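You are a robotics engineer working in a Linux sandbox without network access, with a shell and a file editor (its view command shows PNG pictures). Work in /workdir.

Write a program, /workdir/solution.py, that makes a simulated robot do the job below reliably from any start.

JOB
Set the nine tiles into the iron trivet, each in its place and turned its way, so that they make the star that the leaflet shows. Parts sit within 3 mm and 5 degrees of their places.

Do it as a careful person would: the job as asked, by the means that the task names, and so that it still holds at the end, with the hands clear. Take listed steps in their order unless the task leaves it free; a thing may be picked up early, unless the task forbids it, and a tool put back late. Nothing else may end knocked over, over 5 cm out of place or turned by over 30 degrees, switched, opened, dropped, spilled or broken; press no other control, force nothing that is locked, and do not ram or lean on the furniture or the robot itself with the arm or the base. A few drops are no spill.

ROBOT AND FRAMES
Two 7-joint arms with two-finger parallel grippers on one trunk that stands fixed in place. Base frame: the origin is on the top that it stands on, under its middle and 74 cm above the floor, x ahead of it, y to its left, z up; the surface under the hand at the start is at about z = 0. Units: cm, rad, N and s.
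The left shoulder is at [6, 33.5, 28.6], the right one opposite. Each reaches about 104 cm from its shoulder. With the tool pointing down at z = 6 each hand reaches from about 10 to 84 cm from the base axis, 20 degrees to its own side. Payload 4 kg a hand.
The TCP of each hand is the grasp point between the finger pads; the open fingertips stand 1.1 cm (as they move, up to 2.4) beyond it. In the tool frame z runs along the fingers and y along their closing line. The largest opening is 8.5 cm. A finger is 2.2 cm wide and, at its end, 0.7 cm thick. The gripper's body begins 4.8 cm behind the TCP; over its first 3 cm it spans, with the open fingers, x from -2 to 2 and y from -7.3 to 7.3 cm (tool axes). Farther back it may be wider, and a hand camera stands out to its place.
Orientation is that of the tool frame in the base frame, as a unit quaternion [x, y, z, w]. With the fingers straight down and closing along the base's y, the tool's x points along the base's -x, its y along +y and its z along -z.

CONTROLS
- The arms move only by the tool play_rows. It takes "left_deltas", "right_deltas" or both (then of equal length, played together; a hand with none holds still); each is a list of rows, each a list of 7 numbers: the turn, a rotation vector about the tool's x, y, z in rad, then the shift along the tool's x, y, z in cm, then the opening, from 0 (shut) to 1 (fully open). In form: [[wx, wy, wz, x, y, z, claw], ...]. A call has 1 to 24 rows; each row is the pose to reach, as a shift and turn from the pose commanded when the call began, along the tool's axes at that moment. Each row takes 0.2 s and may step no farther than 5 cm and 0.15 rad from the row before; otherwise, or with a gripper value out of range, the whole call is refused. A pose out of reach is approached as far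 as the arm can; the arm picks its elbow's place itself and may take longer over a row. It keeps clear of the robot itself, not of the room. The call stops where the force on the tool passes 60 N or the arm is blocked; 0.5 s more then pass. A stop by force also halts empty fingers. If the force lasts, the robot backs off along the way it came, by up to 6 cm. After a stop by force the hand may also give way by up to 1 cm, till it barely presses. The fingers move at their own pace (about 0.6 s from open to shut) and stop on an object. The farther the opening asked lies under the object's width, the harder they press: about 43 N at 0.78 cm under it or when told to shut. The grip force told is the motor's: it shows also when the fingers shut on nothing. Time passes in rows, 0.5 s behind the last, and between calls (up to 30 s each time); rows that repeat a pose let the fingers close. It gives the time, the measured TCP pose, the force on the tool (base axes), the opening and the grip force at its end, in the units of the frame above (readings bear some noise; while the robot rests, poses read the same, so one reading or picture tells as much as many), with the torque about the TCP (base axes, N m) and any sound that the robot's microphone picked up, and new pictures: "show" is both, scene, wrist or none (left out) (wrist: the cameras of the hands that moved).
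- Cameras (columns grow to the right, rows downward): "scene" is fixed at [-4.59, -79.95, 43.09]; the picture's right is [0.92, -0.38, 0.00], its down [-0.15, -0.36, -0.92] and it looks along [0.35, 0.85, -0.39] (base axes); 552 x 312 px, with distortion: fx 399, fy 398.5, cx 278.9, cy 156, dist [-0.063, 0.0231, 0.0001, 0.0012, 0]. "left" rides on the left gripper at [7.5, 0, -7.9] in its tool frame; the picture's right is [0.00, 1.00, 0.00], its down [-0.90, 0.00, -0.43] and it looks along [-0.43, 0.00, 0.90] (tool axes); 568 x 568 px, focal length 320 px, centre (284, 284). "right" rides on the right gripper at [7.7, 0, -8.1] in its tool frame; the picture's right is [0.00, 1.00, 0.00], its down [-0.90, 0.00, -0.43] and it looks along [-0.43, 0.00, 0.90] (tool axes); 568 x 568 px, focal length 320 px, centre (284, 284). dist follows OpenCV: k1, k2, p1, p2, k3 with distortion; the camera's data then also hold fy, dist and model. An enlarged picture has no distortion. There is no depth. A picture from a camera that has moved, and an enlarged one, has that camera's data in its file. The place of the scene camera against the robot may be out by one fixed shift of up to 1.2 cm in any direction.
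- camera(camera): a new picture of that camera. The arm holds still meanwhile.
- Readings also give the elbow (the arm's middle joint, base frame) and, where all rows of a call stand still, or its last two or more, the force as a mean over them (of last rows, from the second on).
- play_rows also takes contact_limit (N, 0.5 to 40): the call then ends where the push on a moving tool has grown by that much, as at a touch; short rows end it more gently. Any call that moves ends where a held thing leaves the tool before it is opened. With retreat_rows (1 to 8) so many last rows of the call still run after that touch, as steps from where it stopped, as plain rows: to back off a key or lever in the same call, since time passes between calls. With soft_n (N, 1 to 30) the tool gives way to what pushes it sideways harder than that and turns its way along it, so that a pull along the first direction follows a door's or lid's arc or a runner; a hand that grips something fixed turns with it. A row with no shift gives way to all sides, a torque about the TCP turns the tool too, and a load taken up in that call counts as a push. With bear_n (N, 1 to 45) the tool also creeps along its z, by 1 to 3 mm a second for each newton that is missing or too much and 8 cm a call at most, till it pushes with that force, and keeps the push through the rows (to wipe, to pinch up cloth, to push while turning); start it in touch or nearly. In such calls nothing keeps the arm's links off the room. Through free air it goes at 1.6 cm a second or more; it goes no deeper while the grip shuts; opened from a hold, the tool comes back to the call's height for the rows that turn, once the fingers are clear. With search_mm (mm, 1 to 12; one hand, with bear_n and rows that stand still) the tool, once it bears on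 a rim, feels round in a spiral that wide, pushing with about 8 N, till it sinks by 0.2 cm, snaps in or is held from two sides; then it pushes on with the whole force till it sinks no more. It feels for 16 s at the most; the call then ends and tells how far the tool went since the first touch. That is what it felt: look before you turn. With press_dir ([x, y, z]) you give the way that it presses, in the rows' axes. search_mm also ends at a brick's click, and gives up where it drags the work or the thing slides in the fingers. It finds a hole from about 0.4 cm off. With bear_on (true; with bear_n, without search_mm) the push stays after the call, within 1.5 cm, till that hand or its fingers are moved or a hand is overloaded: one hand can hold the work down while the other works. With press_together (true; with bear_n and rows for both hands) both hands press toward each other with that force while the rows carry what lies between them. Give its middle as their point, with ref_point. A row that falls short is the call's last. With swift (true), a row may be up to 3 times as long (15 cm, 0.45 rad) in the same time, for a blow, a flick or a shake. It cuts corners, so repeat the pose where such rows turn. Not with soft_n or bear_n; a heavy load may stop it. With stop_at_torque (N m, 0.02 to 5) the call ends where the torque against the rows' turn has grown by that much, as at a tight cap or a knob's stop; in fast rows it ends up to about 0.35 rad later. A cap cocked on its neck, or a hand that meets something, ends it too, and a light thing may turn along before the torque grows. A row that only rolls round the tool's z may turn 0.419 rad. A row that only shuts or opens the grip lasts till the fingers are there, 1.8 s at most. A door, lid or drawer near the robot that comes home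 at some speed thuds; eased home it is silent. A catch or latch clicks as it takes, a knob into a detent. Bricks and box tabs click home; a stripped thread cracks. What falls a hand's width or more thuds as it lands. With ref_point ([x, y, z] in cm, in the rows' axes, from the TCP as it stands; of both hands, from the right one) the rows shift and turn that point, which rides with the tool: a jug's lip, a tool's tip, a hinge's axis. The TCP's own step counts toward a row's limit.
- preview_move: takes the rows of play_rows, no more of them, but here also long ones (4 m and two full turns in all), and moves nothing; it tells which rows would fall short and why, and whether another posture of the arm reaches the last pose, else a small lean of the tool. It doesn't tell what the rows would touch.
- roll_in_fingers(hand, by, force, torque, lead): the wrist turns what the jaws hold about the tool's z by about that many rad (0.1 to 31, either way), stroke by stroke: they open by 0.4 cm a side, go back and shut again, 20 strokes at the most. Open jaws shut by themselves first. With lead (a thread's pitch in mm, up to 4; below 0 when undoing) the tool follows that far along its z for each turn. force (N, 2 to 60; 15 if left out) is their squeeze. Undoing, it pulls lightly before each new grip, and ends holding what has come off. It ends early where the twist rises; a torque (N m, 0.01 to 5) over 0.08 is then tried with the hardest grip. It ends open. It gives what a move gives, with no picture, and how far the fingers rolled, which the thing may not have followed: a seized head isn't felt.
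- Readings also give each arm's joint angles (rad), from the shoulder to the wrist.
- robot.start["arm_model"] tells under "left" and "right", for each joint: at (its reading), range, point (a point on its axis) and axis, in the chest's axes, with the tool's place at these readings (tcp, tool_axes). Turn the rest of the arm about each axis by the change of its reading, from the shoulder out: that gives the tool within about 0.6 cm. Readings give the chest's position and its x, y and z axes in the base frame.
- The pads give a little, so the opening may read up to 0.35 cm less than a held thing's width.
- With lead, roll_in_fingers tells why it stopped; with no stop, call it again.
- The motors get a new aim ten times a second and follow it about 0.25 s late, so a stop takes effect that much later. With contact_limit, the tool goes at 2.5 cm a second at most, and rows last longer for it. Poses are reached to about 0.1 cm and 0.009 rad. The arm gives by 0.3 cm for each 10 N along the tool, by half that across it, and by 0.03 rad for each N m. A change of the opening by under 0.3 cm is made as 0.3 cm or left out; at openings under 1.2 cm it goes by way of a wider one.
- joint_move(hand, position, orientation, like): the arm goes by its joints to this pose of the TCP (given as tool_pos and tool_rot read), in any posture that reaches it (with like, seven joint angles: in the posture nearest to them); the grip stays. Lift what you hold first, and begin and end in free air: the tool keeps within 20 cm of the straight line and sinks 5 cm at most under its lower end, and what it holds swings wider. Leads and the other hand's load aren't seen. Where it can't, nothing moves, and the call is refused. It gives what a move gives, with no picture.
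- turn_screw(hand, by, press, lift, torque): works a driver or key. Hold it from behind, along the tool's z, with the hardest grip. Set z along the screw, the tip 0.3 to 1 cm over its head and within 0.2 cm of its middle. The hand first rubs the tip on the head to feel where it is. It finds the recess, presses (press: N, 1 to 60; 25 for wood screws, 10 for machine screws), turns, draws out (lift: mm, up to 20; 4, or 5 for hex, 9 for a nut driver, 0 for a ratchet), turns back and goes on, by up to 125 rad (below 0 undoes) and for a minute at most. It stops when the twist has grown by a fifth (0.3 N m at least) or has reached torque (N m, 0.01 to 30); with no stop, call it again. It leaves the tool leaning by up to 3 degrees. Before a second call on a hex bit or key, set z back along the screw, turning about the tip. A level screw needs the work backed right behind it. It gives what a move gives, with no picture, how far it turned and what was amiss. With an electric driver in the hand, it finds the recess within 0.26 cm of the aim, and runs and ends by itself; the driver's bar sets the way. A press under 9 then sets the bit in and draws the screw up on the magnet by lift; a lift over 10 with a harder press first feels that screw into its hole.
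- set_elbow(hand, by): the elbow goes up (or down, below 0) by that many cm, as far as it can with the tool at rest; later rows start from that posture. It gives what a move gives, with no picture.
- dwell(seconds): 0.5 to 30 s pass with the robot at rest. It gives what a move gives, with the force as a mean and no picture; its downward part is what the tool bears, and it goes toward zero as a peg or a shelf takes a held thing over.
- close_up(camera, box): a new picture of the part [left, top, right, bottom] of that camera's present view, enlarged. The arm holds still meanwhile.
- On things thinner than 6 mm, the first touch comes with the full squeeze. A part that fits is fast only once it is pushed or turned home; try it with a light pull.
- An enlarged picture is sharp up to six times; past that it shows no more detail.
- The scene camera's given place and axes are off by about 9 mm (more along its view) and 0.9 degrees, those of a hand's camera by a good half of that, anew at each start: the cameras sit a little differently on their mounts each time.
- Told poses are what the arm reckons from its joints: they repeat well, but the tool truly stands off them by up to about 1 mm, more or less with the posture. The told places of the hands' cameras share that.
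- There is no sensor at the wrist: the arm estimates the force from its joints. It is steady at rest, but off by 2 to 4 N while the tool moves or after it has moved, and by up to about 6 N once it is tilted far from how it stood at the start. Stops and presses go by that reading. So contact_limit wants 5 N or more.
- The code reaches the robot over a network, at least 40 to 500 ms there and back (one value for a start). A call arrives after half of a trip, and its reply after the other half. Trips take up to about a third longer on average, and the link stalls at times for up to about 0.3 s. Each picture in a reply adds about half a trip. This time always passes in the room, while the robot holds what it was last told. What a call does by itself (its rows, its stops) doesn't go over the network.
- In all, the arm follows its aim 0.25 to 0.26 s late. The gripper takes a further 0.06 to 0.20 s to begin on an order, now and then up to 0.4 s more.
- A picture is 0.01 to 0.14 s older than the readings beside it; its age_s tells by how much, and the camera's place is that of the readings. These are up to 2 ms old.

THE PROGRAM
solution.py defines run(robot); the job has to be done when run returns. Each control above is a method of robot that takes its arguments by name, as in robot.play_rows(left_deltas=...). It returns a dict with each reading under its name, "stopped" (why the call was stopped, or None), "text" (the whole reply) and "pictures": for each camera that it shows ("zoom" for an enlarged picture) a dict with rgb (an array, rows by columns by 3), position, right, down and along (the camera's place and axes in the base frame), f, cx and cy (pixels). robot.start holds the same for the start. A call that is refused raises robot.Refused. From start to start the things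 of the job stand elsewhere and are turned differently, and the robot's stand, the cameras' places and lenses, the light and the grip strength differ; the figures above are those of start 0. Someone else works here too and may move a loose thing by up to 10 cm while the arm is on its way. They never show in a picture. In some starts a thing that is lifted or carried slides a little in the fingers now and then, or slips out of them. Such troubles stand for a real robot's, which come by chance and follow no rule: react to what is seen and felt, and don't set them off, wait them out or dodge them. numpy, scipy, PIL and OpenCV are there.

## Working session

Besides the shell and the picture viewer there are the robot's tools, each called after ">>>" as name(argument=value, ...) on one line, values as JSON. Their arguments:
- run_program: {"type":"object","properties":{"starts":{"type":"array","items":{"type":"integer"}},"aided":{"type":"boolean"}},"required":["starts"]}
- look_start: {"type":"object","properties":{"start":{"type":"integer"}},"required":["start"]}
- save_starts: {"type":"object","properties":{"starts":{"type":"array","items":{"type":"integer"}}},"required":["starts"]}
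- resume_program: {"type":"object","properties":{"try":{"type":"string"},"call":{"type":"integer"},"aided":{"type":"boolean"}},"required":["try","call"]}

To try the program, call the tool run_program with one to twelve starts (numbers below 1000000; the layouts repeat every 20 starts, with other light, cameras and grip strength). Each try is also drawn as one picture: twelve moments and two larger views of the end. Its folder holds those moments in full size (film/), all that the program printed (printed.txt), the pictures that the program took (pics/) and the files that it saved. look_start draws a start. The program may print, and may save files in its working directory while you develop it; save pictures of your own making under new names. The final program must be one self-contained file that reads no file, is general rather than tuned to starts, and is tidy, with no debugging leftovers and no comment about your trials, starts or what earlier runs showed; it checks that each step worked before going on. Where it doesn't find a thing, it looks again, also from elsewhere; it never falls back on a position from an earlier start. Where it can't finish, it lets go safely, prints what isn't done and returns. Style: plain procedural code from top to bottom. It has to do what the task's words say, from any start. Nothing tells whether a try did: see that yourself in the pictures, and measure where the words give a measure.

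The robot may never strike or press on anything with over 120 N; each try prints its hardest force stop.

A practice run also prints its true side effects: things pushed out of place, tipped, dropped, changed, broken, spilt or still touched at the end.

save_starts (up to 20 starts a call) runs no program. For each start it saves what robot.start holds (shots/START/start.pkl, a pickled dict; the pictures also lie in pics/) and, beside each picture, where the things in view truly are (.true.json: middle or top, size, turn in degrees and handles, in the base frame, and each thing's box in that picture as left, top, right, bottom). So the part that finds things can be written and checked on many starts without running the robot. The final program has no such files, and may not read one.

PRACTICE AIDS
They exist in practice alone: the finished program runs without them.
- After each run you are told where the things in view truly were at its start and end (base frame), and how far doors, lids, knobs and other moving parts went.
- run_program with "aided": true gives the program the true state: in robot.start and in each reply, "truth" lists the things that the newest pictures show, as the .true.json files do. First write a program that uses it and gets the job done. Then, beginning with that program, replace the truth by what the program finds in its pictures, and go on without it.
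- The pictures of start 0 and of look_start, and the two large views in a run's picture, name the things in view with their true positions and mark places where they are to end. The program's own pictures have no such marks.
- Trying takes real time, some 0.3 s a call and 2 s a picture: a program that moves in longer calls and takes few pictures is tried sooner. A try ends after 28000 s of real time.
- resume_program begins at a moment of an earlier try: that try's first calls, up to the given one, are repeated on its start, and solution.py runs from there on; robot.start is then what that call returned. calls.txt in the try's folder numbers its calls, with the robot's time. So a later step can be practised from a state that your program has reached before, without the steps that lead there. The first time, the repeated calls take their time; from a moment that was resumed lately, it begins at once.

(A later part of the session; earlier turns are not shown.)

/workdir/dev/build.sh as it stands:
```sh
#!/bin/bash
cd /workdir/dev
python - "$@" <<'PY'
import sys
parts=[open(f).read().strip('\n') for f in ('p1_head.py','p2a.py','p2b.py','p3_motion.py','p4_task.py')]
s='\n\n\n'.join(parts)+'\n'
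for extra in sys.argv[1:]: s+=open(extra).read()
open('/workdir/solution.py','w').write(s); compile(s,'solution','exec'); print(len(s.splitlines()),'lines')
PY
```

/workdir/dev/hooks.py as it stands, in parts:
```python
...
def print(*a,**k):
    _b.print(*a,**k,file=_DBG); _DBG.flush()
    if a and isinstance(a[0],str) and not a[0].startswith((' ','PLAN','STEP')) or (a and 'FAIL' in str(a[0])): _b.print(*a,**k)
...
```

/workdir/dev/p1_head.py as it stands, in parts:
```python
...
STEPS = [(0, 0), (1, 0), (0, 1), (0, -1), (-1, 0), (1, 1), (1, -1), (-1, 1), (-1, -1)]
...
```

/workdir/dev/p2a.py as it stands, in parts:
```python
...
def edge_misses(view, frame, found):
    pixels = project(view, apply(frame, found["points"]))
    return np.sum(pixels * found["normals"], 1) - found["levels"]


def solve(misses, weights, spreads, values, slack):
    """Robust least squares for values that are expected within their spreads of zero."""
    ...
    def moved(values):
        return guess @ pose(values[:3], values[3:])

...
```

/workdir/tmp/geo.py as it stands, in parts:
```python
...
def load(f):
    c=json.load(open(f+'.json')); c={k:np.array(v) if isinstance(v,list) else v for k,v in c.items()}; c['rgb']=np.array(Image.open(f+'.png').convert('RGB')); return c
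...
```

```bash
cd /workdir/dev && ./build.sh && cd /workdir && python - <<'EOF'
import ast,re,collections
src=open('solution.py').read(); tree=ast.parse(src)
print('long lines',[i+1 for i,l in enumerate(src.splitlines()) if len(l)>100])
print('trailing ws',[i+1 for i,l in enumerate(src.splitlines()) if l!=l.rstrip()])
loads=collections.Counter(n.id for n in ast.walk(tree) if isinstance(n,ast.Name) and isinstance(n.ctx,ast.Load))
top=[]
for n in tree.body:
    if isinstance(n,ast.FunctionDef): top.append(n.name)
    elif isinstance(n,ast.Assign): top+=[m.id for t in n.targets for m in ast.walk(t) if isinstance(m,ast.Name)]
print('unused top',[t for t in top if not loads[t]], 'dups',[t for t,c in collections.Counter(top).items() if c>1])
import builtins
for f in tree.body:
    if isinstance(f,ast.FunctionDef):
        st={m.id for m in ast.walk(f) if isinstance(m,ast.Name) and isinstance(m.ctx,ast.Store)}|{a.arg for a in ast.walk(f) if isinstance(a,ast.arg)}|{m.name for m in ast.walk(f) if isinstance(m,(ast.FunctionDef,ast.ExceptHandler)) and m is not f and m.name}
        ld={m.id for m in ast.walk(f) if isinstance(m,ast.Name) and isinstance(m.ctx,ast.Load)}
        un=st-ld-{'_'}; und=ld-st-set(top)-set(dir(builtins))-{'np','cv2','itertools','Rotation'}
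        if un or und: print(f.name,'unused',un,'undefined',und)
print([l for l in src.splitlines() if re.search(r'open\(|truth|pickle|debug|trial|start \d|TODO|print\(',l)])
EOF
sed -n '/^def find_layout/,/^def find_trivet_again/p;/^def look_at/,/^def look_with/p;/^def grip_cost/,/^def choose_plan/p;/^def run/,$p' solution.py
```

```text
1356 lines
long lines []
trailing ws []
unused top ['run'] dups []
['        values = solve(lambda trial: edge_misses(view, moved(trial), found), found["weights"],', 'def on_print(points):', '    cells = on_print(np.array(STEPS)[:, None] * SPACING + SQUARE * TILE / 4).reshape(-1, 3)', '    grid = on_print([(x * SPACING / 2 * 0.98, y * SPACING / 2 * 0.98) for x in range(-3, 4)', '    middle = on_print((0, 0))', '        spots = on_print(np.array(step) * SPACING + toward_sides)', '    border[:, :2] = on_print(border[:, :2])', '        print(f"A {tile[\'colour\']} tile slipped out of the fingers and is looked for.")', '        print("All nine tiles sit in the trivet.")', '        print(f"Not finished: {trouble}. Pockets that lack their tile, counted from the middle",']
def look_at(job, hand, spot, height, unlike=None):
    """A view of a spot on the table, from another side than a given view; None if out of reach."""
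    park(job, other_hand(hand))
    ease_arm(job, hand)
    now = winding(job, hand, job["aim"][hand])
    options = []
    for heading, ahead in itertools.product(np.arange(0, 2 * np.pi, np.pi / 8), (0, 6, 12)):
        back = (0.2 * height - 5 + ahead) * np.array([np.cos(heading), np.sin(heading)])
        tool = tool_pose([*(spot[:2] - back), height, 0, 0, heading])
        wound = winding(job, hand, tool)
        if (apart(tool, kept_in_reach(job, hand, tool))[0] < 0.1
                and room(job, hand, [tool]) > 1.5 and 0.3 < wound < 2 * np.pi - 0.3
                and (unlike is None or abs(wrap(heading - heading_of(unlike))) > 1.8)):
            options.append((abs(wound - now) + 0.5 * ahead, tool))
    for _, tool in sorted(options, key=lambda option: option[0])[:6]:
        if travel(job, hand, tool, max(height, 10)):
            return take_view(job, hand)
    return None


def look_with_either(job, spot, height, unlike=None):
def find_layout(job):
    """Finds the trivet, the leaflet and its star. Returns the views taken, of which the first
    two are each hand's overview from high above."""
    for hand in SIDES:
        raise_hand(job, hand, max(36 - job["aim"][hand][2, 3], 2))
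    views = []
    for hand, side in SIDES.items():
        travel(job, hand, tool_pose([40, 15 * side, 43, 0, 0.08, 0]), 36)
        views.append(take_view(job, hand))
    further = (look_with_either(job, spot, 34) for spot in search_spots(job) * 2)
    for view in itertools.chain(views[::-1], filter(None, further)):
        if not among(view, views):
            views.append(view)
        if job["trivet"] is None:
            job["trivet"] = find_trivet(job, view)
        if job["leaflet"] is None:
            job["leaflet"], job["star"] = find_leaflet(view) or (None, None)
        if job["trivet"] is not None and job["leaflet"] is not None:
            job["trivet"] = upright(squared_to(job["trivet"], job["leaflet"]))
            return views
    raise RuntimeError("the trivet or the leaflet can't be found")


def find_trivet_again(job):
def grip_cost(job, plan):
    """How awkward a plan is; infinite if it can't be done."""
    hand, tile = plan["hand"], plan["tile"]
    take, put = tile["pose"] @ plan["grip"], goal_of(job, plan) @ plan["grip"]
    stretches = [stretch(job, hand, shifted(tool, UP * up))
                 for tool in (take, put) for up in (0, 4)]
    if min(stretches) < NEAR - 0.2 or max(stretches) > FAR:
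        return np.inf
    gap = room(job, hand, [take, put])
    fingers = finger_room(job, tile, take, plan["opening"])
    if gap < 0.3 or fingers < 0.15:
        return np.inf
    winds = np.array([winding(job, hand, tool) for tool in (job["aim"][hand], take, put)])
    failures = [apart(failed, take) for failed in job["failures"]]
    on_trivet = box_distance(job["trivet"], *TRIVET_BOX, tile["pose"][:3, 3]) < 2.5
    return (6 * abs(plan["lean"]) + 0.15 * max(max(stretches) - 55, 0) + max(2 - gap, 0)
            + 3 * max(0.7 - fingers, 0) + 1.0 * (plan["opening"] == NARROW)
            + 0.5 * (hand != job["busy hand"]) + 0.15 * abs(np.diff(winds)).sum()
            + 3 * np.maximum(abs(winds[1:] - np.pi) - 2.6, 0).sum() + 5 * (not on_trivet)
            + sum(10 * max(0.1 - wrist_bend(job, hand, tool), 0) for tool in (take, put))
            + sum(1 + 3 * (turn < 0.8) for shift, turn in failures if shift < 2.5))


def choose_plan(job, hand, step, any_turn):
def run(robot):
    job = {"robot": robot, "reading": dict(robot.start), "arms": robot.start["arm_model"],
           "hands": list(SIDES), "busy hand": "right", "opening": dict.fromkeys(SIDES, WIDE),
           "mount": dict.fromkeys(SIDES, np.eye(4)), "leaflet": None, "star": None,
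           "trivet": None, "trivet found anew": False, "tiles": [], "done": [], "failures": []}
    job["aim"] = {hand: tool_now(job, hand) for hand in SIDES}
    try:
        get_bearings(job)
        set_tiles(job)
        print("All nine tiles sit in the trivet.")
    except (RuntimeError, robot.Refused) as trouble:
        print(f"Not finished: {trouble}. Pockets that lack their tile, counted from the middle",
              "one away from the reader and to the left:", sorted(set(STEPS) - set(job["done"])))
    for hand in SIDES:
        if holding(job, hand):
            lower_to_touch(job, hand)
            let_go(job, hand)
        park(job, hand)
```

```bash
cd /workdir/dev && python - <<'EOF'
def sub(f,a,b):
    s=open(f).read(); assert s.count(a)==1,(f,a,s.count(a)); open(f,'w').write(s.replace(a,b))
sub('p2a.py','''        values = solve(lambda trial: edge_misses(view, moved(trial), found), found["weights"],
''','''        values = solve(lambda others: edge_misses(view, moved(others), found), found["weights"],
''')
sub('p4_task.py','''        print(f"Not finished: {trouble}. Pockets that lack their tile, counted from the middle",
              "one away from the reader and to the left:", sorted(set(STEPS) - set(job["done"])))
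''','''        print(f"Not finished: {trouble}. Pockets without their tile, as (ahead, left) from the",
              "middle one:", [step for step in STEPS if step not in job["done"]])
''')
EOF
cat > inject2.py <<'EOF'
_put=put_in; _N=[0]
def put_in(job,plan):
    _N[0]+=1
    if _N[0]==2: raise RuntimeError("injected")
    return _put(job,plan)
EOF
./build.sh inject2.py
```

```text
1361 lines
```

>>> run_program(starts=[2], aided=true)

```text
start 2: the program ran to its end; ended at 103 s after 45 calls; force stops 0; side effects: none; picture: runs/023_start2/film.png
truly, at the start (base frame, cm): iron trivet middle [26.5, 0.0, 0.9], turned -90.0 degrees; centre tile middle [41.0, -32.1, 1.6], turned -61.0 degrees; corner tile middle [21.9, 20.1, 1.6], turned -93.0 degrees; star point tile middle [32.6, 17.3, 1.6], turned -122.0 degrees; corner tile middle [20.3, -32.1, 1.6], turned -172.0 degrees; star point tile middle [20.2, -20.4, 1.6], turned -88.0 degrees; corner tile middle [34.3, 25.8, 1.6], turned -88.0 degrees; star point tile middle [32.0, -32.9, 1.6], turned 106.0 degrees; corner tile middle [37.8, -20.4, 1.6], turned 178.0 degrees; star trivet leaflet middle [54.0, 0.0, 13.3], turned -90.0 degrees; left tile board middle [26.9, 24.7, 0.4], turned -90.0 degrees; right tile board middle [29.0, -25.0, 0.4], turned -90.0 degrees
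truly, at the end (base frame, cm): iron trivet middle [26.5, 0.0, 0.9], turned -90.0 degrees; centre tile middle [26.5, 0.0, 1.9], turned 0.0 degrees; corner tile middle [21.9, 20.1, 1.6], turned -93.0 degrees; star point tile middle [32.6, 17.3, 1.6], turned -122.0 degrees; corner tile middle [20.3, -32.1, 1.6], turned -172.0 degrees; star point tile middle [20.2, -20.4, 1.6], turned -88.0 degrees; corner tile middle [34.3, 25.8, 1.6], turned -88.0 degrees; star point tile middle [32.1, -33.0, 1.6], turned 106.0 degrees; corner tile middle [37.8, -20.4, 1.6], turned 178.0 degrees
Not finished: injected. Pockets without their tile, as (ahead, left) from the middle one: [(1, 0), (0, 1), (0, -1), (-1, 0), (1, 1), (1, -1), (-1, 1), (-1, -1)]
```

```bash
cd /workdir/dev && ./build.sh && grep -c -i "inject\|_DBG\|hooks" /workdir/solution.py; awk 'length>100' /workdir/solution.py; md5sum /workdir/solution.py; cp /workdir/solution.py /workdir/dev/final_candidate.py
```

```text
1356 lines
0
5015ed6c34c9e65d4a1209a0abd338d5  /workdir/solution.py
```

>>> run_program(starts=[40,41,42,43,44,45,46,47,48,49])

```text
start 40: the program ran to its end; ended at 288 s after 161 calls; force stops 0; side effects: none; picture: runs/024_start40/film.png
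truly, at the start (base frame, cm): iron trivet middle [26.5, 0.0, 0.9], turned -90.0 degrees; centre tile middle [29.0, -20.4, 1.6], turned -87.0 degrees; corner tile middle [28.8, 22.5, 1.6], turned -106.0 degrees; star point tile middle [32.6, 15.1, 1.5], turned 12.0 degrees; corner tile middle [26.9, -36.3, 1.2], turned -170.0 degrees; star point tile middle [20.2, -20.4, 1.6], turned -88.0 degrees; corner tile middle [36.7, 26.2, 1.6], turned 153.0 degrees; star point tile middle [36.7, -28.8, 1.6], turned 103.0 degrees; corner tile middle [39.3, -18.0, 1.6], turned -86.0 degrees; star trivet leaflet middle [54.0, 0.0, 13.3], turned -90.0 degrees; right tile board middle [29.0, -25.0, 0.4], turned -90.0 degrees; left tile board middle [27.0, 25.0, 0.4], turned -90.0 degrees
truly, at the end (base frame, cm): iron trivet middle [26.5, 0.0, 0.9], turned -90.0 degrees; centre tile middle [26.5, 0.0, 1.9], turned -90.0 degrees; star point tile middle [19.9, 0.1, 1.9], turned 90.0 degrees; corner tile middle [33.1, 6.6, 1.9], turned 180.0 degrees; star point tile middle [33.1, 0.0, 1.9], turned -90.0 degrees; corner tile middle [19.9, 6.6, 1.9], turned -90.0 degrees; star point tile middle [26.5, -6.7, 1.9], turned -180.0 degrees; corner tile middle [33.1, -6.6, 1.9], turned 90.0 degrees; star point tile middle [26.5, 6.5, 1.9], turned 0.0 degrees; corner tile middle [19.9, -6.6, 1.9], turned -1.0 degrees
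All nine tiles sit in the trivet.

start 41: the program ran to its end; ended at 336 s after 171 calls; force stops 0; side effects: none; picture: runs/024_start41/film.png
truly, at the start (base frame, cm): iron trivet middle [26.5, 0.0, 0.9], turned -90.0 degrees; centre tile middle [29.0, -20.4, 1.6], turned -87.0 degrees; star point tile middle [22.0, 29.6, 1.6], turned 4.0 degrees; corner tile middle [26.1, 14.8, 1.4], turned 110.0 degrees; star point tile middle [35.9, 26.5, 1.6], turned 84.0 degrees; corner tile middle [22.3, -34.2, 1.6], turned 15.0 degrees; star point tile middle [20.2, -20.4, 1.6], turned -88.0 degrees; corner tile middle [29.5, 34.0, 1.6], turned -115.0 degrees; star point tile middle [36.5, -31.9, 1.6], turned -100.0 degrees; corner tile middle [38.9, -15.3, 1.5], turned 162.0 degrees; star trivet leaflet middle [53.6, -2.0, 13.3], turned -89.0 degrees; left tile board middle [27.0, 25.0, 0.4], turned -90.0 degrees; right tile board middle [29.0, -25.0, 0.4], turned -90.0 degrees
truly, at the end (base frame, cm): iron trivet middle [26.5, 0.0, 0.9], turned -90.0 degrees; centre tile middle [26.4, 0.0, 1.9], turned -90.0 degrees; star point tile middle [19.9, 0.0, 1.9], turned 90.0 degrees; corner tile middle [33.1, -6.6, 1.9], turned 90.0 degrees; star point tile middle [26.5, 6.6, 1.9], turned 0.0 degrees; corner tile middle [19.9, -6.6, 1.9], turned 0.0 degrees; star point tile middle [26.5, -6.6, 1.9], turned -180.0 degrees; corner tile middle [19.9, 6.6, 1.9], turned -90.0 degrees; star point tile middle [33.1, 0.0, 1.9], turned -90.0 degrees; corner tile middle [33.2, 6.6, 1.9], turned 180.0 degrees
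All nine tiles sit in the trivet.

start 42: the program ran to its end; ended at 299 s after 163 calls; force stops 0; side effects: none; picture: runs/024_start42/film.png
truly, at the start (base frame, cm): iron trivet middle [26.5, 0.0, 0.9], turned -90.0 degrees; centre tile middle [41.0, -32.1, 1.6], turned -61.0 degrees; corner tile middle [21.9, 20.1, 1.6], turned -93.0 degrees; star point tile middle [32.6, 17.3, 1.6], turned -122.0 degrees; corner tile middle [20.3, -32.1, 1.6], turned -172.0 degrees; star point tile middle [20.2, -20.4, 1.6], turned -88.0 degrees; corner tile middle [34.3, 25.8, 1.6], turned -88.0 degrees; star point tile middle [32.0, -32.9, 1.6], turned 106.0 degrees; corner tile middle [37.8, -20.4, 1.6], turned 178.0 degrees; star trivet leaflet middle [54.0, 0.0, 13.3], turned -90.0 degrees; left tile board middle [26.9, 24.7, 0.4], turned -90.0 degrees; right tile board middle [29.0, -25.0, 0.4], turned -90.0 degrees
truly, at the end (base frame, cm): iron trivet middle [26.5, 0.0, 0.9], turned -90.0 degrees; centre tile middle [26.5, 0.0, 1.9], turned 0.0 degrees; star point tile middle [19.9, 0.0, 1.9], turned 90.0 degrees; corner tile middle [33.1, -6.7, 1.9], turned 90.0 degrees; star point tile middle [26.5, 6.5, 1.9], turned 0.0 degrees; corner tile middle [19.9, -6.6, 1.9], turned 0.0 degrees; star point tile middle [26.5, -6.6, 1.9], turned -180.0 degrees; corner tile middle [19.9, 6.5, 1.9], turned -90.0 degrees; star point tile middle [33.2, 0.0, 1.9], turned -90.0 degrees; corner tile middle [33.1, 6.6, 1.9], turned -179.0 degrees
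All nine tiles sit in the trivet.

start 43: the program ran to its end; ended at 285 s after 175 calls; force stops 0; side effects: none; picture: runs/024_start43/film.png
truly, at the start (base frame, cm): iron trivet middle [29.0, 1.4, 0.9], turned -92.0 degrees; centre tile middle [34.0, -30.3, 1.6], turned 174.0 degrees; star point tile middle [21.9, 30.0, 1.6], turned 1.0 degrees; corner tile middle [21.9, 19.1, 1.6], turned 77.0 degrees; star point tile middle [28.6, 27.4, 1.6], turned 72.0 degrees; corner tile middle [25.0, -27.3, 1.6], turned 173.0 degrees; star point tile middle [20.2, -20.4, 1.6], turned -88.0 degrees; corner tile middle [35.8, 27.3, 1.6], turned 167.0 degrees; star point tile middle [42.9, -26.4, 1.4], turned -76.0 degrees; corner tile middle [35.9, -16.2, 1.6], turned -180.0 degrees; star trivet leaflet middle [54.2, -0.7, 13.3], turned -91.0 degrees; right tile board middle [29.0, -25.0, 0.4], turned -90.0 degrees; left tile board middle [26.7, 25.1, 0.4], turned -93.0 degrees
truly, at the end (base frame, cm): iron trivet middle [29.0, 1.4, 0.9], turned -92.0 degrees; centre tile middle [29.0, 1.4, 1.9], turned -92.0 degrees; star point tile middle [22.4, 1.5, 1.9], turned 88.0 degrees; corner tile middle [35.4, -5.4, 1.9], turned 89.0 degrees; star point tile middle [29.1, 8.0, 1.9], turned -2.0 degrees; corner tile middle [22.2, -5.0, 1.9], turned -2.0 degrees; star point tile middle [35.6, 1.2, 1.9], turned -92.0 degrees; corner tile middle [22.5, 8.1, 1.9], turned -92.0 degrees; star point tile middle [28.7, -5.2, 1.9], turned 179.0 degrees; corner tile middle [35.8, 7.8, 1.9], turned 178.0 degrees
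A yellow tile slipped out of the fingers and is looked for.
All nine tiles sit in the trivet.

start 44: the program ran to its end; ended at 295 s after 179 calls; force stops 0; side effects: none; picture: runs/024_start44/film.png
truly, at the start (base frame, cm): iron trivet middle [26.5, 0.0, 0.9], turned -90.0 degrees; centre tile middle [31.0, -28.4, 1.6], turned 1.0 degrees; star point tile middle [22.0, 29.6, 1.6], turned 4.0 degrees; corner tile middle [22.4, 17.7, 1.6], turned 68.0 degrees; star point tile middle [30.5, 22.0, 1.6], turned 40.0 degrees; corner tile middle [21.5, -36.4, 1.2], turned -175.0 degrees; corner tile middle [35.4, 30.4, 1.6], turned -55.0 degrees; star point tile middle [38.8, -27.0, 1.6], turned -92.0 degrees; corner tile middle [34.4, -17.2, 1.6], turned -91.0 degrees; star trivet leaflet middle [52.6, 8.0, 13.3], turned -91.0 degrees; left tile board middle [27.0, 25.0, 0.4], turned -90.0 degrees; right tile board middle [29.0, -25.0, 0.4], turned -90.0 degrees
truly, at the end (base frame, cm): iron trivet middle [26.5, 0.0, 0.9], turned -90.0 degrees; centre tile middle [26.5, 0.0, 1.9], turned 90.0 degrees; star point tile middle [19.9, 0.0, 1.9], turned 89.0 degrees; corner tile middle [33.1, -6.6, 1.9], turned 90.0 degrees; star point tile middle [26.5, 6.6, 1.9], turned 0.0 degrees; corner tile middle [20.0, -6.6, 1.9], turned 0.0 degrees; star point tile middle [26.5, -6.7, 1.9], turned -180.0 degrees; corner tile middle [19.9, 6.6, 1.9], turned -90.0 degrees; star point tile middle [33.1, 0.0, 1.9], turned -91.0 degrees; corner tile middle [33.2, 6.6, 1.9], turned 180.0 degrees
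A red tile slipped out of the fingers and is looked for.
All nine tiles sit in the trivet.

start 45: the program ran to its end; ended at 273 s after 169 calls; force stops 0; side effects: none; picture: runs/024_start45/film.png
truly, at the start (base frame, cm): iron trivet middle [27.9, 1.6, 0.9], turned -90.0 degrees; centre tile middle [29.0, -20.4, 1.6], turned -87.0 degrees; star point tile middle [20.9, 29.8, 1.6], turned 4.0 degrees; corner tile middle [20.8, 20.6, 1.6], turned -93.0 degrees; star point tile middle [31.7, 24.8, 1.6], turned 101.0 degrees; corner tile middle [20.3, -27.4, 1.6], turned -85.0 degrees; star point tile middle [29.9, -29.0, 1.6], turned -64.0 degrees; corner tile middle [34.9, 34.1, 1.6], turned -42.0 degrees; star point tile middle [38.9, -16.4, 1.6], turned 10.0 degrees; corner tile middle [42.3, -28.1, 1.5], turned -2.0 degrees; star trivet leaflet middle [54.1, -0.4, 13.3], turned -91.0 degrees; right tile board middle [29.0, -25.0, 0.4], turned -90.0 degrees; left tile board middle [25.8, 25.2, 0.4], turned -90.0 degrees
truly, at the end (base frame, cm): iron trivet middle [27.9, 1.6, 0.9], turned -90.0 degrees; centre tile middle [28.0, 1.5, 1.9], turned -89.0 degrees; star point tile middle [21.4, 1.5, 1.9], turned 90.0 degrees; corner tile middle [34.4, 8.2, 1.9], turned -180.0 degrees; star point tile middle [27.9, 8.1, 1.9], turned 0.0 degrees; corner tile middle [21.4, -5.1, 1.9], turned 1.0 degrees; star point tile middle [34.5, 1.6, 1.9], turned -90.0 degrees; corner tile middle [21.3, 8.1, 1.9], turned -90.0 degrees; star point tile middle [28.0, -5.1, 1.9], turned -179.0 degrees; corner tile middle [34.6, -4.9, 1.9], turned 90.0 degrees
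All nine tiles sit in the trivet.

start 46: the program ran to its end; ended at 312 s after 189 calls; force stops 0; side effects: none; picture: runs/024_start46/film.png
truly, at the start (base frame, cm): iron trivet middle [29.5, 1.7, 0.9], turned -86.0 degrees; centre tile middle [39.0, -22.0, 1.6], turned -73.0 degrees; star point tile middle [22.0, 29.6, 1.6], turned 4.0 degrees; corner tile middle [35.0, 17.3, 1.6], turned -177.0 degrees; star point tile middle [28.9, 25.1, 1.6], turned -15.0 degrees; corner tile middle [23.8, -35.1, 1.4], turned 135.0 degrees; corner tile middle [31.9, 35.2, 1.4], turned -162.0 degrees; star point tile middle [33.6, -29.6, 1.6], turned -177.0 degrees; corner tile middle [40.9, -32.7, 1.6], turned -103.0 degrees; star trivet leaflet middle [53.5, 0.7, 13.3], turned -90.0 degrees; left tile board middle [27.0, 25.0, 0.4], turned -90.0 degrees; right tile board middle [29.0, -25.0, 0.4], turned -90.0 degrees
truly, at the end (base frame, cm): iron trivet middle [29.5, 1.7, 0.9], turned -86.0 degrees; centre tile middle [29.5, 1.7, 1.9], turned 5.0 degrees; star point tile middle [29.9, -4.9, 1.9], turned -175.0 degrees; corner tile middle [35.6, 8.7, 1.9], turned -176.0 degrees; star point tile middle [29.0, 8.3, 1.9], turned 4.0 degrees; corner tile middle [23.4, -5.3, 1.9], turned 4.0 degrees; star point tile middle [22.9, 1.2, 1.9], turned 94.0 degrees; corner tile middle [36.6, -4.4, 1.9], turned 94.0 degrees; star point tile middle [36.1, 2.2, 1.9], turned -85.0 degrees; corner tile middle [22.4, 7.8, 1.9], turned -86.0 degrees
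A red tile slipped out of the fingers and is looked for.
All nine tiles sit in the trivet.

start 47: the program ran to its end; ended at 303 s after 155 calls; force stops 0; side effects: none; picture: runs/024_start47/film.png
truly, at the start (base frame, cm): iron trivet middle [26.5, 0.0, 0.9], turned -90.0 degrees; centre tile middle [29.5, -21.8, 1.6], turned -87.0 degrees; star point tile middle [22.0, 29.6, 1.6], turned 4.0 degrees; corner tile middle [22.0, 20.4, 1.6], turned -93.0 degrees; star point tile middle [31.2, 15.3, 1.5], turned -116.0 degrees; corner tile middle [27.3, -29.9, 1.6], turned -86.0 degrees; star point tile middle [38.8, -26.1, 1.6], turned 2.0 degrees; corner tile middle [34.7, 32.4, 1.6], turned 61.0 degrees; star point tile middle [38.1, -18.5, 1.6], turned -104.0 degrees; corner tile middle [42.8, -35.1, 1.5], turned -78.0 degrees; star trivet leaflet middle [54.0, 0.0, 13.3], turned -90.0 degrees; left tile board middle [27.0, 25.0, 0.4], turned -90.0 degrees; right tile board middle [29.4, -26.4, 0.4], turned -90.0 degrees
truly, at the end (base frame, cm): iron trivet middle [26.5, 0.0, 0.9], turned -90.0 degrees; centre tile middle [26.5, 0.0, 1.9], turned -90.0 degrees; star point tile middle [19.9, 0.0, 1.9], turned 90.0 degrees; corner tile middle [19.9, 6.6, 1.9], turned -90.0 degrees; star point tile middle [33.1, 0.0, 1.9], turned -90.0 degrees; corner tile middle [19.9, -6.6, 1.9], turned 0.0 degrees; star point tile middle [26.5, 6.6, 1.9], turned 0.0 degrees; corner tile middle [33.1, -6.6, 1.9], turned 90.0 degrees; star point tile middle [26.5, -6.6, 1.9], turned -180.0 degrees; corner tile middle [33.1, 6.6, 1.9], turned -180.0 degrees
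All nine tiles sit in the trivet.

start 48: the program ran to its end; ended at 245 s after 153 calls; force stops 0; side effects: none; picture: runs/024_start48/film.png
truly, at the start (base frame, cm): iron trivet middle [31.5, -5.0, 0.9], turned -90.0 degrees; centre tile middle [34.0, -25.4, 1.6], turned -87.0 degrees; star point tile middle [27.0, 24.6, 1.6], turned 4.0 degrees; corner tile middle [27.1, 12.4, 1.6], turned -114.0 degrees; star point tile middle [39.4, 12.3, 1.6], turned 7.0 degrees; corner tile middle [30.8, -34.9, 1.6], turned -89.0 degrees; star point tile middle [25.2, -25.4, 1.6], turned -88.0 degrees; corner tile middle [39.5, 28.2, 1.6], turned -179.0 degrees; star point tile middle [41.7, -22.7, 1.6], turned 175.0 degrees; corner tile middle [47.5, -37.6, 1.5], turned -22.0 degrees; star trivet leaflet middle [59.0, -5.0, 13.3], turned -90.0 degrees; right tile board middle [34.0, -30.0, 0.4], turned -90.0 degrees; left tile board middle [32.0, 20.0, 0.4], turned -90.0 degrees
truly, at the end (base frame, cm): iron trivet middle [31.5, -5.0, 0.9], turned -90.0 degrees; centre tile middle [31.5, -5.0, 1.9], turned -90.0 degrees; star point tile middle [31.5, -11.6, 1.9], turned 180.0 degrees; corner tile middle [38.1, -11.6, 1.9], turned 90.0 degrees; star point tile middle [31.5, 1.6, 1.9], turned 0.0 degrees; corner tile middle [24.8, 1.6, 1.9], turned -90.0 degrees; star point tile middle [24.8, -5.0, 1.9], turned 90.0 degrees; corner tile middle [38.1, 1.6, 1.9], turned -180.0 degrees; star point tile middle [38.1, -5.0, 1.9], turned -90.0 degrees; corner tile middle [24.9, -11.5, 1.9], turned 0.0 degrees; right tile board middle [34.0, -30.0, 0.4], turned -90.0 degrees
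All nine tiles sit in the trivet.

start 49: the program ran to its end; ended at 311 s after 179 calls; force stops 0; side effects: none; picture: runs/024_start49/film.png
truly, at the start (base frame, cm): iron trivet middle [26.5, 0.0, 0.9], turned -90.0 degrees; centre tile middle [29.0, -20.4, 1.6], turned -87.0 degrees; star point tile middle [22.9, 30.6, 1.6], turned 26.0 degrees; corner tile middle [22.9, 17.4, 1.6], turned -57.0 degrees; star point tile middle [34.9, 16.1, 1.6], turned -48.0 degrees; corner tile middle [25.6, -33.4, 1.6], turned 171.0 degrees; star point tile middle [41.6, -29.3, 1.6], turned -180.0 degrees; corner tile middle [33.1, 32.3, 1.6], turned 108.0 degrees; star point tile middle [35.5, -26.9, 1.6], turned 0.0 degrees; corner tile middle [37.8, -20.4, 1.6], turned 178.0 degrees; star trivet leaflet middle [53.8, 1.0, 13.3], turned -90.0 degrees; left tile board middle [27.0, 25.0, 0.4], turned -90.0 degrees; right tile board middle [29.0, -25.0, 0.4], turned -90.0 degrees
truly, at the end (base frame, cm): iron trivet middle [26.5, 0.0, 0.9], turned -90.0 degrees; centre tile middle [26.5, 0.0, 1.9], turned -90.0 degrees; star point tile middle [19.9, 0.0, 1.9], turned 90.0 degrees; corner tile middle [33.2, 6.6, 1.9], turned -180.0 degrees; star point tile middle [26.5, -6.6, 1.9], turned 180.0 degrees; corner tile middle [19.9, -6.6, 1.9], turned 0.0 degrees; star point tile middle [33.1, 0.0, 1.9], turned -90.0 degrees; corner tile middle [20.0, 6.6, 1.9], turned -90.0 degrees; star point tile middle [26.5, 6.6, 1.9], turned 0.0 degrees; corner tile middle [33.1, -6.6, 1.9], turned 90.0 degrees
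All nine tiles sit in the trivet.
```

>>> run_program(starts=[50,51,52,53,54,75,56,57,58,59])

```text
start 50: the program ran to its end; ended at 268 s after 165 calls; force stops 0; side effects: none; picture: runs/025_start50/film.png
truly, at the start (base frame, cm): iron trivet middle [37.1, -18.4, 0.9], turned -45.0 degrees; centre tile middle [52.6, -32.8, 1.6], turned -42.0 degrees; star point tile middle [12.3, -2.4, 1.6], turned 49.0 degrees; corner tile middle [21.6, -8.7, 1.6], turned 72.0 degrees; star point tile middle [32.3, -0.6, 1.5], turned -77.0 degrees; corner tile middle [57.8, -46.2, 1.6], turned -1.0 degrees; star point tile middle [67.6, -31.1, 1.6], turned 36.0 degrees; corner tile middle [21.1, 10.9, 1.4], turned -6.0 degrees; star point tile middle [65.9, -40.6, 1.4], turned 49.0 degrees; corner tile middle [57.6, -22.7, 1.6], turned -127.0 degrees; star trivet leaflet middle [55.8, -0.7, 13.3], turned -45.0 degrees; right tile board middle [55.9, -36.0, 0.4], turned -45.0 degrees
truly, at the end (base frame, cm): iron trivet middle [37.1, -18.4, 0.9], turned -45.0 degrees; centre tile middle [37.1, -18.5, 1.9], turned -45.0 degrees; star point tile middle [32.4, -13.7, 1.9], turned 44.0 degrees; corner tile middle [46.4, -18.5, 1.9], turned 135.0 degrees; star point tile middle [41.8, -13.8, 1.9], turned -45.0 degrees; corner tile middle [27.8, -18.3, 1.9], turned -46.0 degrees; star point tile middle [41.7, -23.2, 1.9], turned -135.0 degrees; corner tile middle [37.2, -9.1, 1.9], turned -136.0 degrees; star point tile middle [32.4, -23.1, 1.9], turned 135.0 degrees; corner tile middle [37.0, -27.7, 1.9], turned 44.0 degrees; right tile board middle [55.9, -36.0, 0.4], turned -45.0 degrees
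All nine tiles sit in the trivet.

start 51: the program ran to its end; ended at 304 s after 171 calls; force stops 0; side effects: none; picture: runs/025_start51/film.png
truly, at the start (base frame, cm): iron trivet middle [26.5, 0.0, 0.9], turned -90.0 degrees; centre tile middle [29.0, -20.4, 1.6], turned -87.0 degrees; star point tile middle [21.9, 30.4, 1.6], turned 2.0 degrees; corner tile middle [23.9, 18.0, 1.6], turned 60.0 degrees; star point tile middle [37.2, 22.9, 1.4], turned -168.0 degrees; corner tile middle [24.0, -41.6, 0.8], turned -24.0 degrees; star point tile middle [20.2, -20.4, 1.6], turned -88.0 degrees; corner tile middle [34.1, 35.6, 1.4], turned -101.0 degrees; star point tile middle [37.8, -31.2, 1.6], turned -167.0 degrees; corner tile middle [39.4, -18.5, 1.6], turned 161.0 degrees; star trivet leaflet middle [54.4, -0.3, 13.3], turned -89.0 degrees; right tile board middle [29.0, -25.0, 0.4], turned -90.0 degrees; left tile board middle [26.7, 25.6, 0.4], turned -92.0 degrees
truly, at the end (base frame, cm): iron trivet middle [26.5, 0.0, 0.9], turned -90.0 degrees; centre tile middle [26.5, 0.0, 1.9], turned -90.0 degrees; star point tile middle [19.9, 0.1, 1.9], turned 90.0 degrees; corner tile middle [33.1, -6.6, 1.9], turned 90.0 degrees; star point tile middle [26.4, -6.6, 1.9], turned 180.0 degrees; corner tile middle [19.9, -6.6, 1.9], turned 0.0 degrees; star point tile middle [26.5, 6.6, 1.9], turned 0.0 degrees; corner tile middle [19.9, 6.6, 1.9], turned -90.0 degrees; star point tile middle [33.1, 0.0, 1.9], turned -90.0 degrees; corner tile middle [33.2, 6.6, 1.9], turned 180.0 degrees
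All nine tiles sit in the trivet.

start 52: the program ran to its end; ended at 278 s after 179 calls; force stops 0; side effects: none; picture: runs/025_start52/film.png
truly, at the start (base frame, cm): iron trivet middle [26.5, 0.0, 0.9], turned -90.0 degrees; centre tile middle [29.0, -20.4, 1.6], turned -87.0 degrees; star point tile middle [22.0, 29.6, 1.6], turned 4.0 degrees; corner tile middle [25.2, 19.0, 1.6], turned 100.0 degrees; star point tile middle [32.9, 15.1, 1.5], turned -101.0 degrees; corner tile middle [23.7, -35.8, 1.3], turned -142.0 degrees; star point tile middle [39.5, -17.2, 1.6], turned 58.0 degrees; corner tile middle [30.5, 27.6, 1.6], turned 45.0 degrees; star point tile middle [32.6, -27.6, 1.6], turned -120.0 degrees; corner tile middle [42.5, -29.1, 1.5], turned -121.0 degrees; star trivet leaflet middle [54.0, 0.0, 13.3], turned -90.0 degrees; left tile board middle [27.0, 25.0, 0.4], turned -90.0 degrees; right tile board middle [29.0, -25.0, 0.4], turned -90.0 degrees
truly, at the end (base frame, cm): iron trivet middle [26.5, 0.0, 0.9], turned -90.0 degrees; centre tile middle [26.5, 0.0, 1.9], turned -91.0 degrees; star point tile middle [19.8, 0.0, 1.9], turned 90.0 degrees; corner tile middle [33.2, 6.6, 1.9], turned -180.0 degrees; star point tile middle [33.1, 0.0, 1.9], turned -90.0 degrees; corner tile middle [19.9, -6.6, 1.9], turned 0.0 degrees; star point tile middle [26.5, -6.6, 1.9], turned -180.0 degrees; corner tile middle [33.1, -6.6, 1.9], turned 90.0 degrees; star point tile middle [26.5, 6.6, 1.9], turned 0.0 degrees; corner tile middle [19.9, 6.6, 1.9], turned -90.0 degrees
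A blue tile slipped out of the fingers and is looked for.
A blue tile slipped out of the fingers and is looked for.
All nine tiles sit in the trivet.

start 53: the program ran to its end; ended at 256 s after 156 calls; force stops 0; side effects: none; picture: runs/025_start53/film.png
truly, at the start (base frame, cm): iron trivet middle [26.5, 0.0, 0.9], turned -90.0 degrees; centre tile middle [29.0, -20.4, 1.6], turned -87.0 degrees; star point tile middle [23.5, 31.8, 1.6], turned -86.0 degrees; corner tile middle [24.0, 17.1, 1.6], turned 0.0 degrees; star point tile middle [35.2, 16.4, 1.6], turned 161.0 degrees; corner tile middle [25.1, -32.0, 1.6], turned 94.0 degrees; star point tile middle [40.9, -26.5, 1.6], turned 96.0 degrees; corner tile middle [33.7, 31.0, 1.6], turned 60.0 degrees; star point tile middle [33.6, -29.6, 1.6], turned -177.0 degrees; corner tile middle [36.8, -18.6, 1.6], turned -15.0 degrees; star trivet leaflet middle [54.0, -1.1, 13.3], turned -88.0 degrees; right tile board middle [29.0, -25.0, 0.4], turned -90.0 degrees; left tile board middle [27.0, 25.0, 0.4], turned -90.0 degrees
truly, at the end (base frame, cm): iron trivet middle [26.5, 0.0, 0.9], turned -90.0 degrees; centre tile middle [26.5, -0.1, 1.9], turned -90.0 degrees; star point tile middle [19.9, 0.0, 1.9], turned 90.0 degrees; corner tile middle [33.1, -6.5, 1.9], turned 90.0 degrees; star point tile middle [26.5, 6.5, 1.9], turned 0.0 degrees; corner tile middle [19.9, -6.6, 1.9], turned 0.0 degrees; star point tile middle [26.6, -6.6, 1.9], turned 180.0 degrees; corner tile middle [20.0, 6.6, 1.9], turned -90.0 degrees; star point tile middle [33.1, -0.1, 1.9], turned -90.0 degrees; corner tile middle [33.1, 6.5, 1.9], turned 180.0 degrees
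All nine tiles sit in the trivet.

start 54: the program ran to its end; ended at 336 s after 164 calls; force stops 0; side effects: none; picture: runs/025_start54/film.png
truly, at the start (base frame, cm): iron trivet middle [26.5, 0.0, 0.9], turned -90.0 degrees; centre tile middle [29.0, -20.4, 1.6], turned -87.0 degrees; star point tile middle [22.0, 29.6, 1.6], turned 4.0 degrees; corner tile middle [21.7, 17.7, 1.6], turned 157.0 degrees; star point tile middle [29.8, 35.6, 1.3], turned 9.0 degrees; corner tile middle [25.2, -33.2, 1.6], turned -138.0 degrees; star point tile middle [20.2, -20.4, 1.6], turned -88.0 degrees; corner tile middle [29.1, 28.7, 1.6], turned 90.0 degrees; star point tile middle [41.7, -32.8, 1.6], turned -147.0 degrees; corner tile middle [37.8, -20.4, 1.6], turned 178.0 degrees; star trivet leaflet middle [53.9, 0.5, 13.3], turned -89.0 degrees; left tile board middle [27.0, 25.0, 0.4], turned -90.0 degrees; right tile board middle [29.0, -25.0, 0.4], turned -90.0 degrees
truly, at the end (base frame, cm): iron trivet middle [26.5, 0.0, 0.9], turned -90.0 degrees; centre tile middle [26.5, 0.0, 1.9], turned -90.0 degrees; star point tile middle [19.8, 0.0, 1.9], turned 90.0 degrees; corner tile middle [33.1, 6.6, 1.9], turned 180.0 degrees; star point tile middle [26.5, 6.5, 1.9], turned 0.0 degrees; corner tile middle [19.9, 6.6, 1.9], turned -90.0 degrees; star point tile middle [26.6, -6.7, 1.9], turned 180.0 degrees; corner tile middle [19.9, -6.6, 1.9], turned 1.0 degrees; star point tile middle [33.1, 0.0, 1.9], turned -90.0 degrees; corner tile middle [33.1, -6.6, 1.9], turned 91.0 degrees
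All nine tiles sit in the trivet.

start 75: the program ran to its end; ended at 316 s after 188 calls; force stops 0; side effects: none; picture: runs/025_start75/film.png
truly, at the start (base frame, cm): iron trivet middle [28.6, 0.9, 0.9], turned -89.0 degrees; centre tile middle [29.0, -20.4, 1.6], turned -87.0 degrees; star point tile middle [21.9, 29.9, 1.6], turned 2.0 degrees; corner tile middle [21.6, 20.7, 1.6], turned -95.0 degrees; star point tile middle [29.0, 20.2, 1.6], turned 106.0 degrees; corner tile middle [22.8, -38.6, 0.8], turned -142.0 degrees; corner tile middle [31.7, 32.9, 1.6], turned 95.0 degrees; star point tile middle [38.4, -32.8, 1.6], turned -44.0 degrees; corner tile middle [37.3, -17.0, 1.6], turned -36.0 degrees; star trivet leaflet middle [54.0, 0.0, 13.3], turned -90.0 degrees; right tile board middle [29.0, -25.0, 0.4], turned -90.0 degrees; left tile board middle [26.8, 25.2, 0.4], turned -92.0 degrees
truly, at the end (base frame, cm): iron trivet middle [28.6, 0.9, 0.9], turned -89.0 degrees; centre tile middle [28.7, 0.9, 1.9], turned -89.0 degrees; star point tile middle [22.1, 0.8, 1.9], turned 91.0 degrees; corner tile middle [21.9, 7.3, 1.9], turned -89.0 degrees; star point tile middle [28.6, 7.5, 1.9], turned 1.0 degrees; corner tile middle [22.2, -5.8, 1.9], turned 1.0 degrees; star point tile middle [28.7, -5.7, 1.9], turned -179.0 degrees; corner tile middle [35.4, -5.6, 1.9], turned 91.0 degrees; star point tile middle [35.3, 1.0, 1.9], turned -89.0 degrees; corner tile middle [35.2, 7.6, 1.9], turned -180.0 degrees
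A yellow tile slipped out of the fingers and is looked for.
A blue tile slipped out of the fingers and is looked for.
All nine tiles sit in the trivet.

start 56: the program ran to its end; ended at 293 s after 167 calls; force stops 0; side effects: none; picture: runs/025_start56/film.png
truly, at the start (base frame, cm): iron trivet middle [26.5, 0.0, 0.9], turned -90.0 degrees; centre tile middle [34.8, -21.9, 1.6], turned 150.0 degrees; star point tile middle [22.0, 29.6, 1.6], turned 4.0 degrees; corner tile middle [22.0, 20.4, 1.6], turned -93.0 degrees; star point tile middle [29.9, 17.0, 1.6], turned -16.0 degrees; corner tile middle [20.8, -42.1, 0.8], turned 58.0 degrees; star point tile middle [20.2, -20.4, 1.6], turned -88.0 degrees; corner tile middle [33.5, 26.5, 1.6], turned 28.0 degrees; star point tile middle [33.6, -29.6, 1.6], turned -177.0 degrees; corner tile middle [40.0, -31.3, 1.6], turned -179.0 degrees; star trivet leaflet middle [54.0, 1.8, 13.3], turned -88.0 degrees; right tile board middle [29.0, -25.0, 0.4], turned -90.0 degrees; left tile board middle [27.0, 25.0, 0.4], turned -90.0 degrees
truly, at the end (base frame, cm): iron trivet middle [26.5, 0.0, 0.9], turned -90.0 degrees; centre tile middle [26.4, 0.0, 1.9], turned -180.0 degrees; star point tile middle [19.9, 0.0, 1.9], turned 90.0 degrees; corner tile middle [33.1, -6.5, 1.9], turned 90.0 degrees; star point tile middle [26.5, 6.6, 1.9], turned 0.0 degrees; corner tile middle [19.9, -6.6, 1.9], turned 0.0 degrees; star point tile middle [26.5, -6.6, 1.9], turned -180.0 degrees; corner tile middle [19.9, 6.6, 1.9], turned -90.0 degrees; star point tile middle [33.0, -0.1, 1.9], turned -90.0 degrees; corner tile middle [33.1, 6.6, 1.9], turned 180.0 degrees
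All nine tiles sit in the trivet.

start 57: the program ran to its end; ended at 304 s after 163 calls; force stops 0; side effects: none; picture: runs/025_start57/film.png
truly, at the start (base frame, cm): iron trivet middle [31.5, 5.0, 0.9], turned -90.0 degrees; centre tile middle [34.0, -15.4, 1.6], turned -87.0 degrees; star point tile middle [28.1, 33.8, 1.6], turned 4.0 degrees; corner tile middle [28.2, 22.1, 1.6], turned -153.0 degrees; star point tile middle [37.1, 20.3, 1.6], turned -113.0 degrees; corner tile middle [28.7, -28.5, 1.6], turned -180.0 degrees; star point tile middle [45.2, -28.9, 1.6], turned 92.0 degrees; corner tile middle [40.9, 34.2, 1.6], turned -5.0 degrees; star point tile middle [38.6, -24.6, 1.6], turned -177.0 degrees; corner tile middle [42.0, -17.8, 1.6], turned -79.0 degrees; star trivet leaflet middle [59.0, 5.0, 13.3], turned -90.0 degrees; left tile board middle [33.1, 29.2, 0.4], turned -90.0 degrees; right tile board middle [34.0, -20.0, 0.4], turned -90.0 degrees
truly, at the end (base frame, cm): iron trivet middle [31.5, 5.0, 0.9], turned -90.0 degrees; centre tile middle [31.5, 5.0, 1.9], turned -90.0 degrees; star point tile middle [24.9, 5.0, 1.9], turned 90.0 degrees; corner tile middle [38.2, 11.6, 1.9], turned -180.0 degrees; star point tile middle [31.5, -1.6, 1.9], turned 180.0 degrees; corner tile middle [24.8, -1.6, 1.9], turned 0.0 degrees; star point tile middle [31.4, 11.6, 1.9], turned 0.0 degrees; corner tile middle [38.1, -1.6, 1.9], turned 90.0 degrees; star point tile middle [38.1, 5.0, 1.9], turned -90.0 degrees; corner tile middle [24.8, 11.5, 1.9], turned -90.0 degrees; left tile board middle [33.1, 29.2, 0.4], turned -90.0 degrees
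All nine tiles sit in the trivet.

start 58: the program ran to its end; ended at 247 s after 152 calls; force stops 0; side effects: none; picture: runs/025_start58/film.png
truly, at the start (base frame, cm): iron trivet middle [26.5, 0.0, 0.9], turned -90.0 degrees; centre tile middle [29.0, -20.4, 1.6], turned -87.0 degrees; star point tile middle [22.0, 29.6, 1.6], turned 4.0 degrees; corner tile middle [24.7, 15.6, 1.6], turned -74.0 degrees; star point tile middle [23.6, 22.7, 1.6], turned -84.0 degrees; star point tile middle [40.3, -29.0, 1.6], turned 179.0 degrees; corner tile middle [29.5, 31.5, 1.6], turned -18.0 degrees; star point tile middle [32.1, -27.8, 1.6], turned -158.0 degrees; corner tile middle [37.8, -20.4, 1.6], turned 178.0 degrees; star trivet leaflet middle [50.4, 9.0, 13.3], turned -96.0 degrees; right tile board middle [29.0, -25.0, 0.4], turned -90.0 degrees; left tile board middle [27.0, 25.0, 0.4], turned -90.0 degrees
truly, at the end (base frame, cm): iron trivet middle [26.5, 0.0, 0.9], turned -90.0 degrees; centre tile middle [26.5, 0.0, 1.9], turned -90.0 degrees; star point tile middle [19.9, 0.0, 1.9], turned 90.0 degrees; corner tile middle [33.2, -6.6, 1.9], turned 90.0 degrees; star point tile middle [26.5, -6.5, 1.9], turned 180.0 degrees; corner tile middle [19.9, -6.6, 1.9], turned 0.0 degrees; star point tile middle [26.5, 6.6, 1.9], turned 0.0 degrees; corner tile middle [20.0, 6.6, 1.9], turned -90.0 degrees; star point tile middle [33.1, 0.0, 1.9], turned -90.0 degrees; corner tile middle [33.1, 6.6, 1.9], turned -180.0 degrees
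All nine tiles sit in the trivet.

start 59: the program ran to its end; ended at 247 s after 158 calls; force stops 0; side effects: none; picture: runs/025_start59/film.png
truly, at the start (base frame, cm): iron trivet middle [26.5, 0.0, 0.9], turned -90.0 degrees; centre tile middle [29.0, -20.4, 1.6], turned -87.0 degrees; star point tile middle [20.3, 29.6, 1.6], turned 7.0 degrees; corner tile middle [23.6, 22.6, 1.6], turned 73.0 degrees; star point tile middle [28.1, 15.4, 1.4], turned 94.0 degrees; corner tile middle [25.7, -35.4, 1.4], turned -109.0 degrees; star point tile middle [41.4, -33.9, 1.6], turned -22.0 degrees; corner tile middle [34.3, 33.7, 1.6], turned 64.0 degrees; star point tile middle [33.6, -29.6, 1.6], turned -177.0 degrees; corner tile middle [37.8, -20.4, 1.6], turned 178.0 degrees; star trivet leaflet middle [51.8, 12.3, 13.3], turned -85.0 degrees; right tile board middle [29.0, -25.0, 0.4], turned -90.0 degrees; left tile board middle [25.5, 25.3, 0.4], turned -87.0 degrees
truly, at the end (base frame, cm): iron trivet middle [26.5, 0.0, 0.9], turned -90.0 degrees; centre tile middle [26.5, 0.0, 1.9], turned -90.0 degrees; star point tile middle [19.9, 0.1, 1.9], turned 90.0 degrees; corner tile middle [19.9, -6.5, 1.9], turned 0.0 degrees; star point tile middle [26.5, -6.6, 1.9], turned -180.0 degrees; corner tile middle [19.8, 6.6, 1.9], turned -90.0 degrees; star point tile middle [26.5, 6.6, 1.9], turned 0.0 degrees; corner tile middle [33.1, -6.7, 1.9], turned 90.0 degrees; star point tile middle [33.0, 0.0, 1.9], turned -90.0 degrees; corner tile middle [33.1, 6.6, 1.9], turned -180.0 degrees
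A blue tile slipped out of the fingers and is looked for.
All nine tiles sit in the trivet.
```

```bash
cd /workdir/runs && md5sum /workdir/solution.py && ls 025_start75 && ls 025_start75/pics | head -8 && cat 025_start75/pics/$(ls 025_start75/pics | grep json | tail -1) | head -c 600; echo; python - <<'EOF'
import glob,json,numpy as np
for d in sorted(glob.glob('/workdir/runs/02[45]_start*'))+['/workdir/runs/020_start157','/workdir/runs/021_start171']:
    calls=[l.split() for l in open(d+'/calls.txt') if l.strip() and l.split()[0].isdigit()]
    cams=[i for i,c in enumerate(calls) if c[3]=='camera']
    js=[json.load(open(f)) for f in sorted(glob.glob(d+'/pics/*.json')) if 'true' not in f and not f.split('/')[-1].startswith('000')]
    P=np.array([j['position'] for j in js]); n=0
    if len(P)!=len(cams): print(d,'mismatch',len(P),len(cams)); continue
    for k in range(1,len(P)):
        if np.linalg.norm(P[k]-P[k-1])<1.2 and cams[k]-cams[k-1]==5: n+=1
    print(d.split('/')[-1],'lowerings repeated:',n)
EOF
```

```text
5015ed6c34c9e65d4a1209a0abd338d5  /workdir/solution.py
calls.txt
film
film.png
pics
printed.txt
solution.py
000_left.json
000_left.png
000_right.json
000_right.png
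000_scene.json
000_scene.png
004_left.json
004_left.png
{"position": [23.66, -3.29, 16.92], "right": [-0.9252, -0.3795, 0.0034], "down": [-0.3417, 0.8368, 0.4279], "along": [-0.1653, 0.3947, -0.9039], "f": 320.2, "cx": 284.0, "cy": 284.0, "age_s": 0.123}
024_start40 lowerings repeated: 0
024_start41 lowerings repeated: 0
024_start42 lowerings repeated: 0
024_start43 lowerings repeated: 0
024_start44 lowerings repeated: 0
024_start45 lowerings repeated: 2
024_start46 lowerings repeated: 0
024_start47 lowerings repeated: 0
024_start48 lowerings repeated: 0
024_start49 lowerings repeated: 0
025_start50 lowerings repeated: 0
025_start51 lowerings repeated: 0
025_start52 lowerings repeated: 0
025_start53 lowerings repeated: 0
025_start54 lowerings repeated: 0
025_start56 lowerings repeated: 0
025_start57 lowerings repeated: 0
025_start58 lowerings repeated: 0
025_start59 lowerings repeated: 0
025_start75 lowerings repeated: 0
020_start157 lowerings repeated: 2
021_start171 lowerings repeated: 2
```

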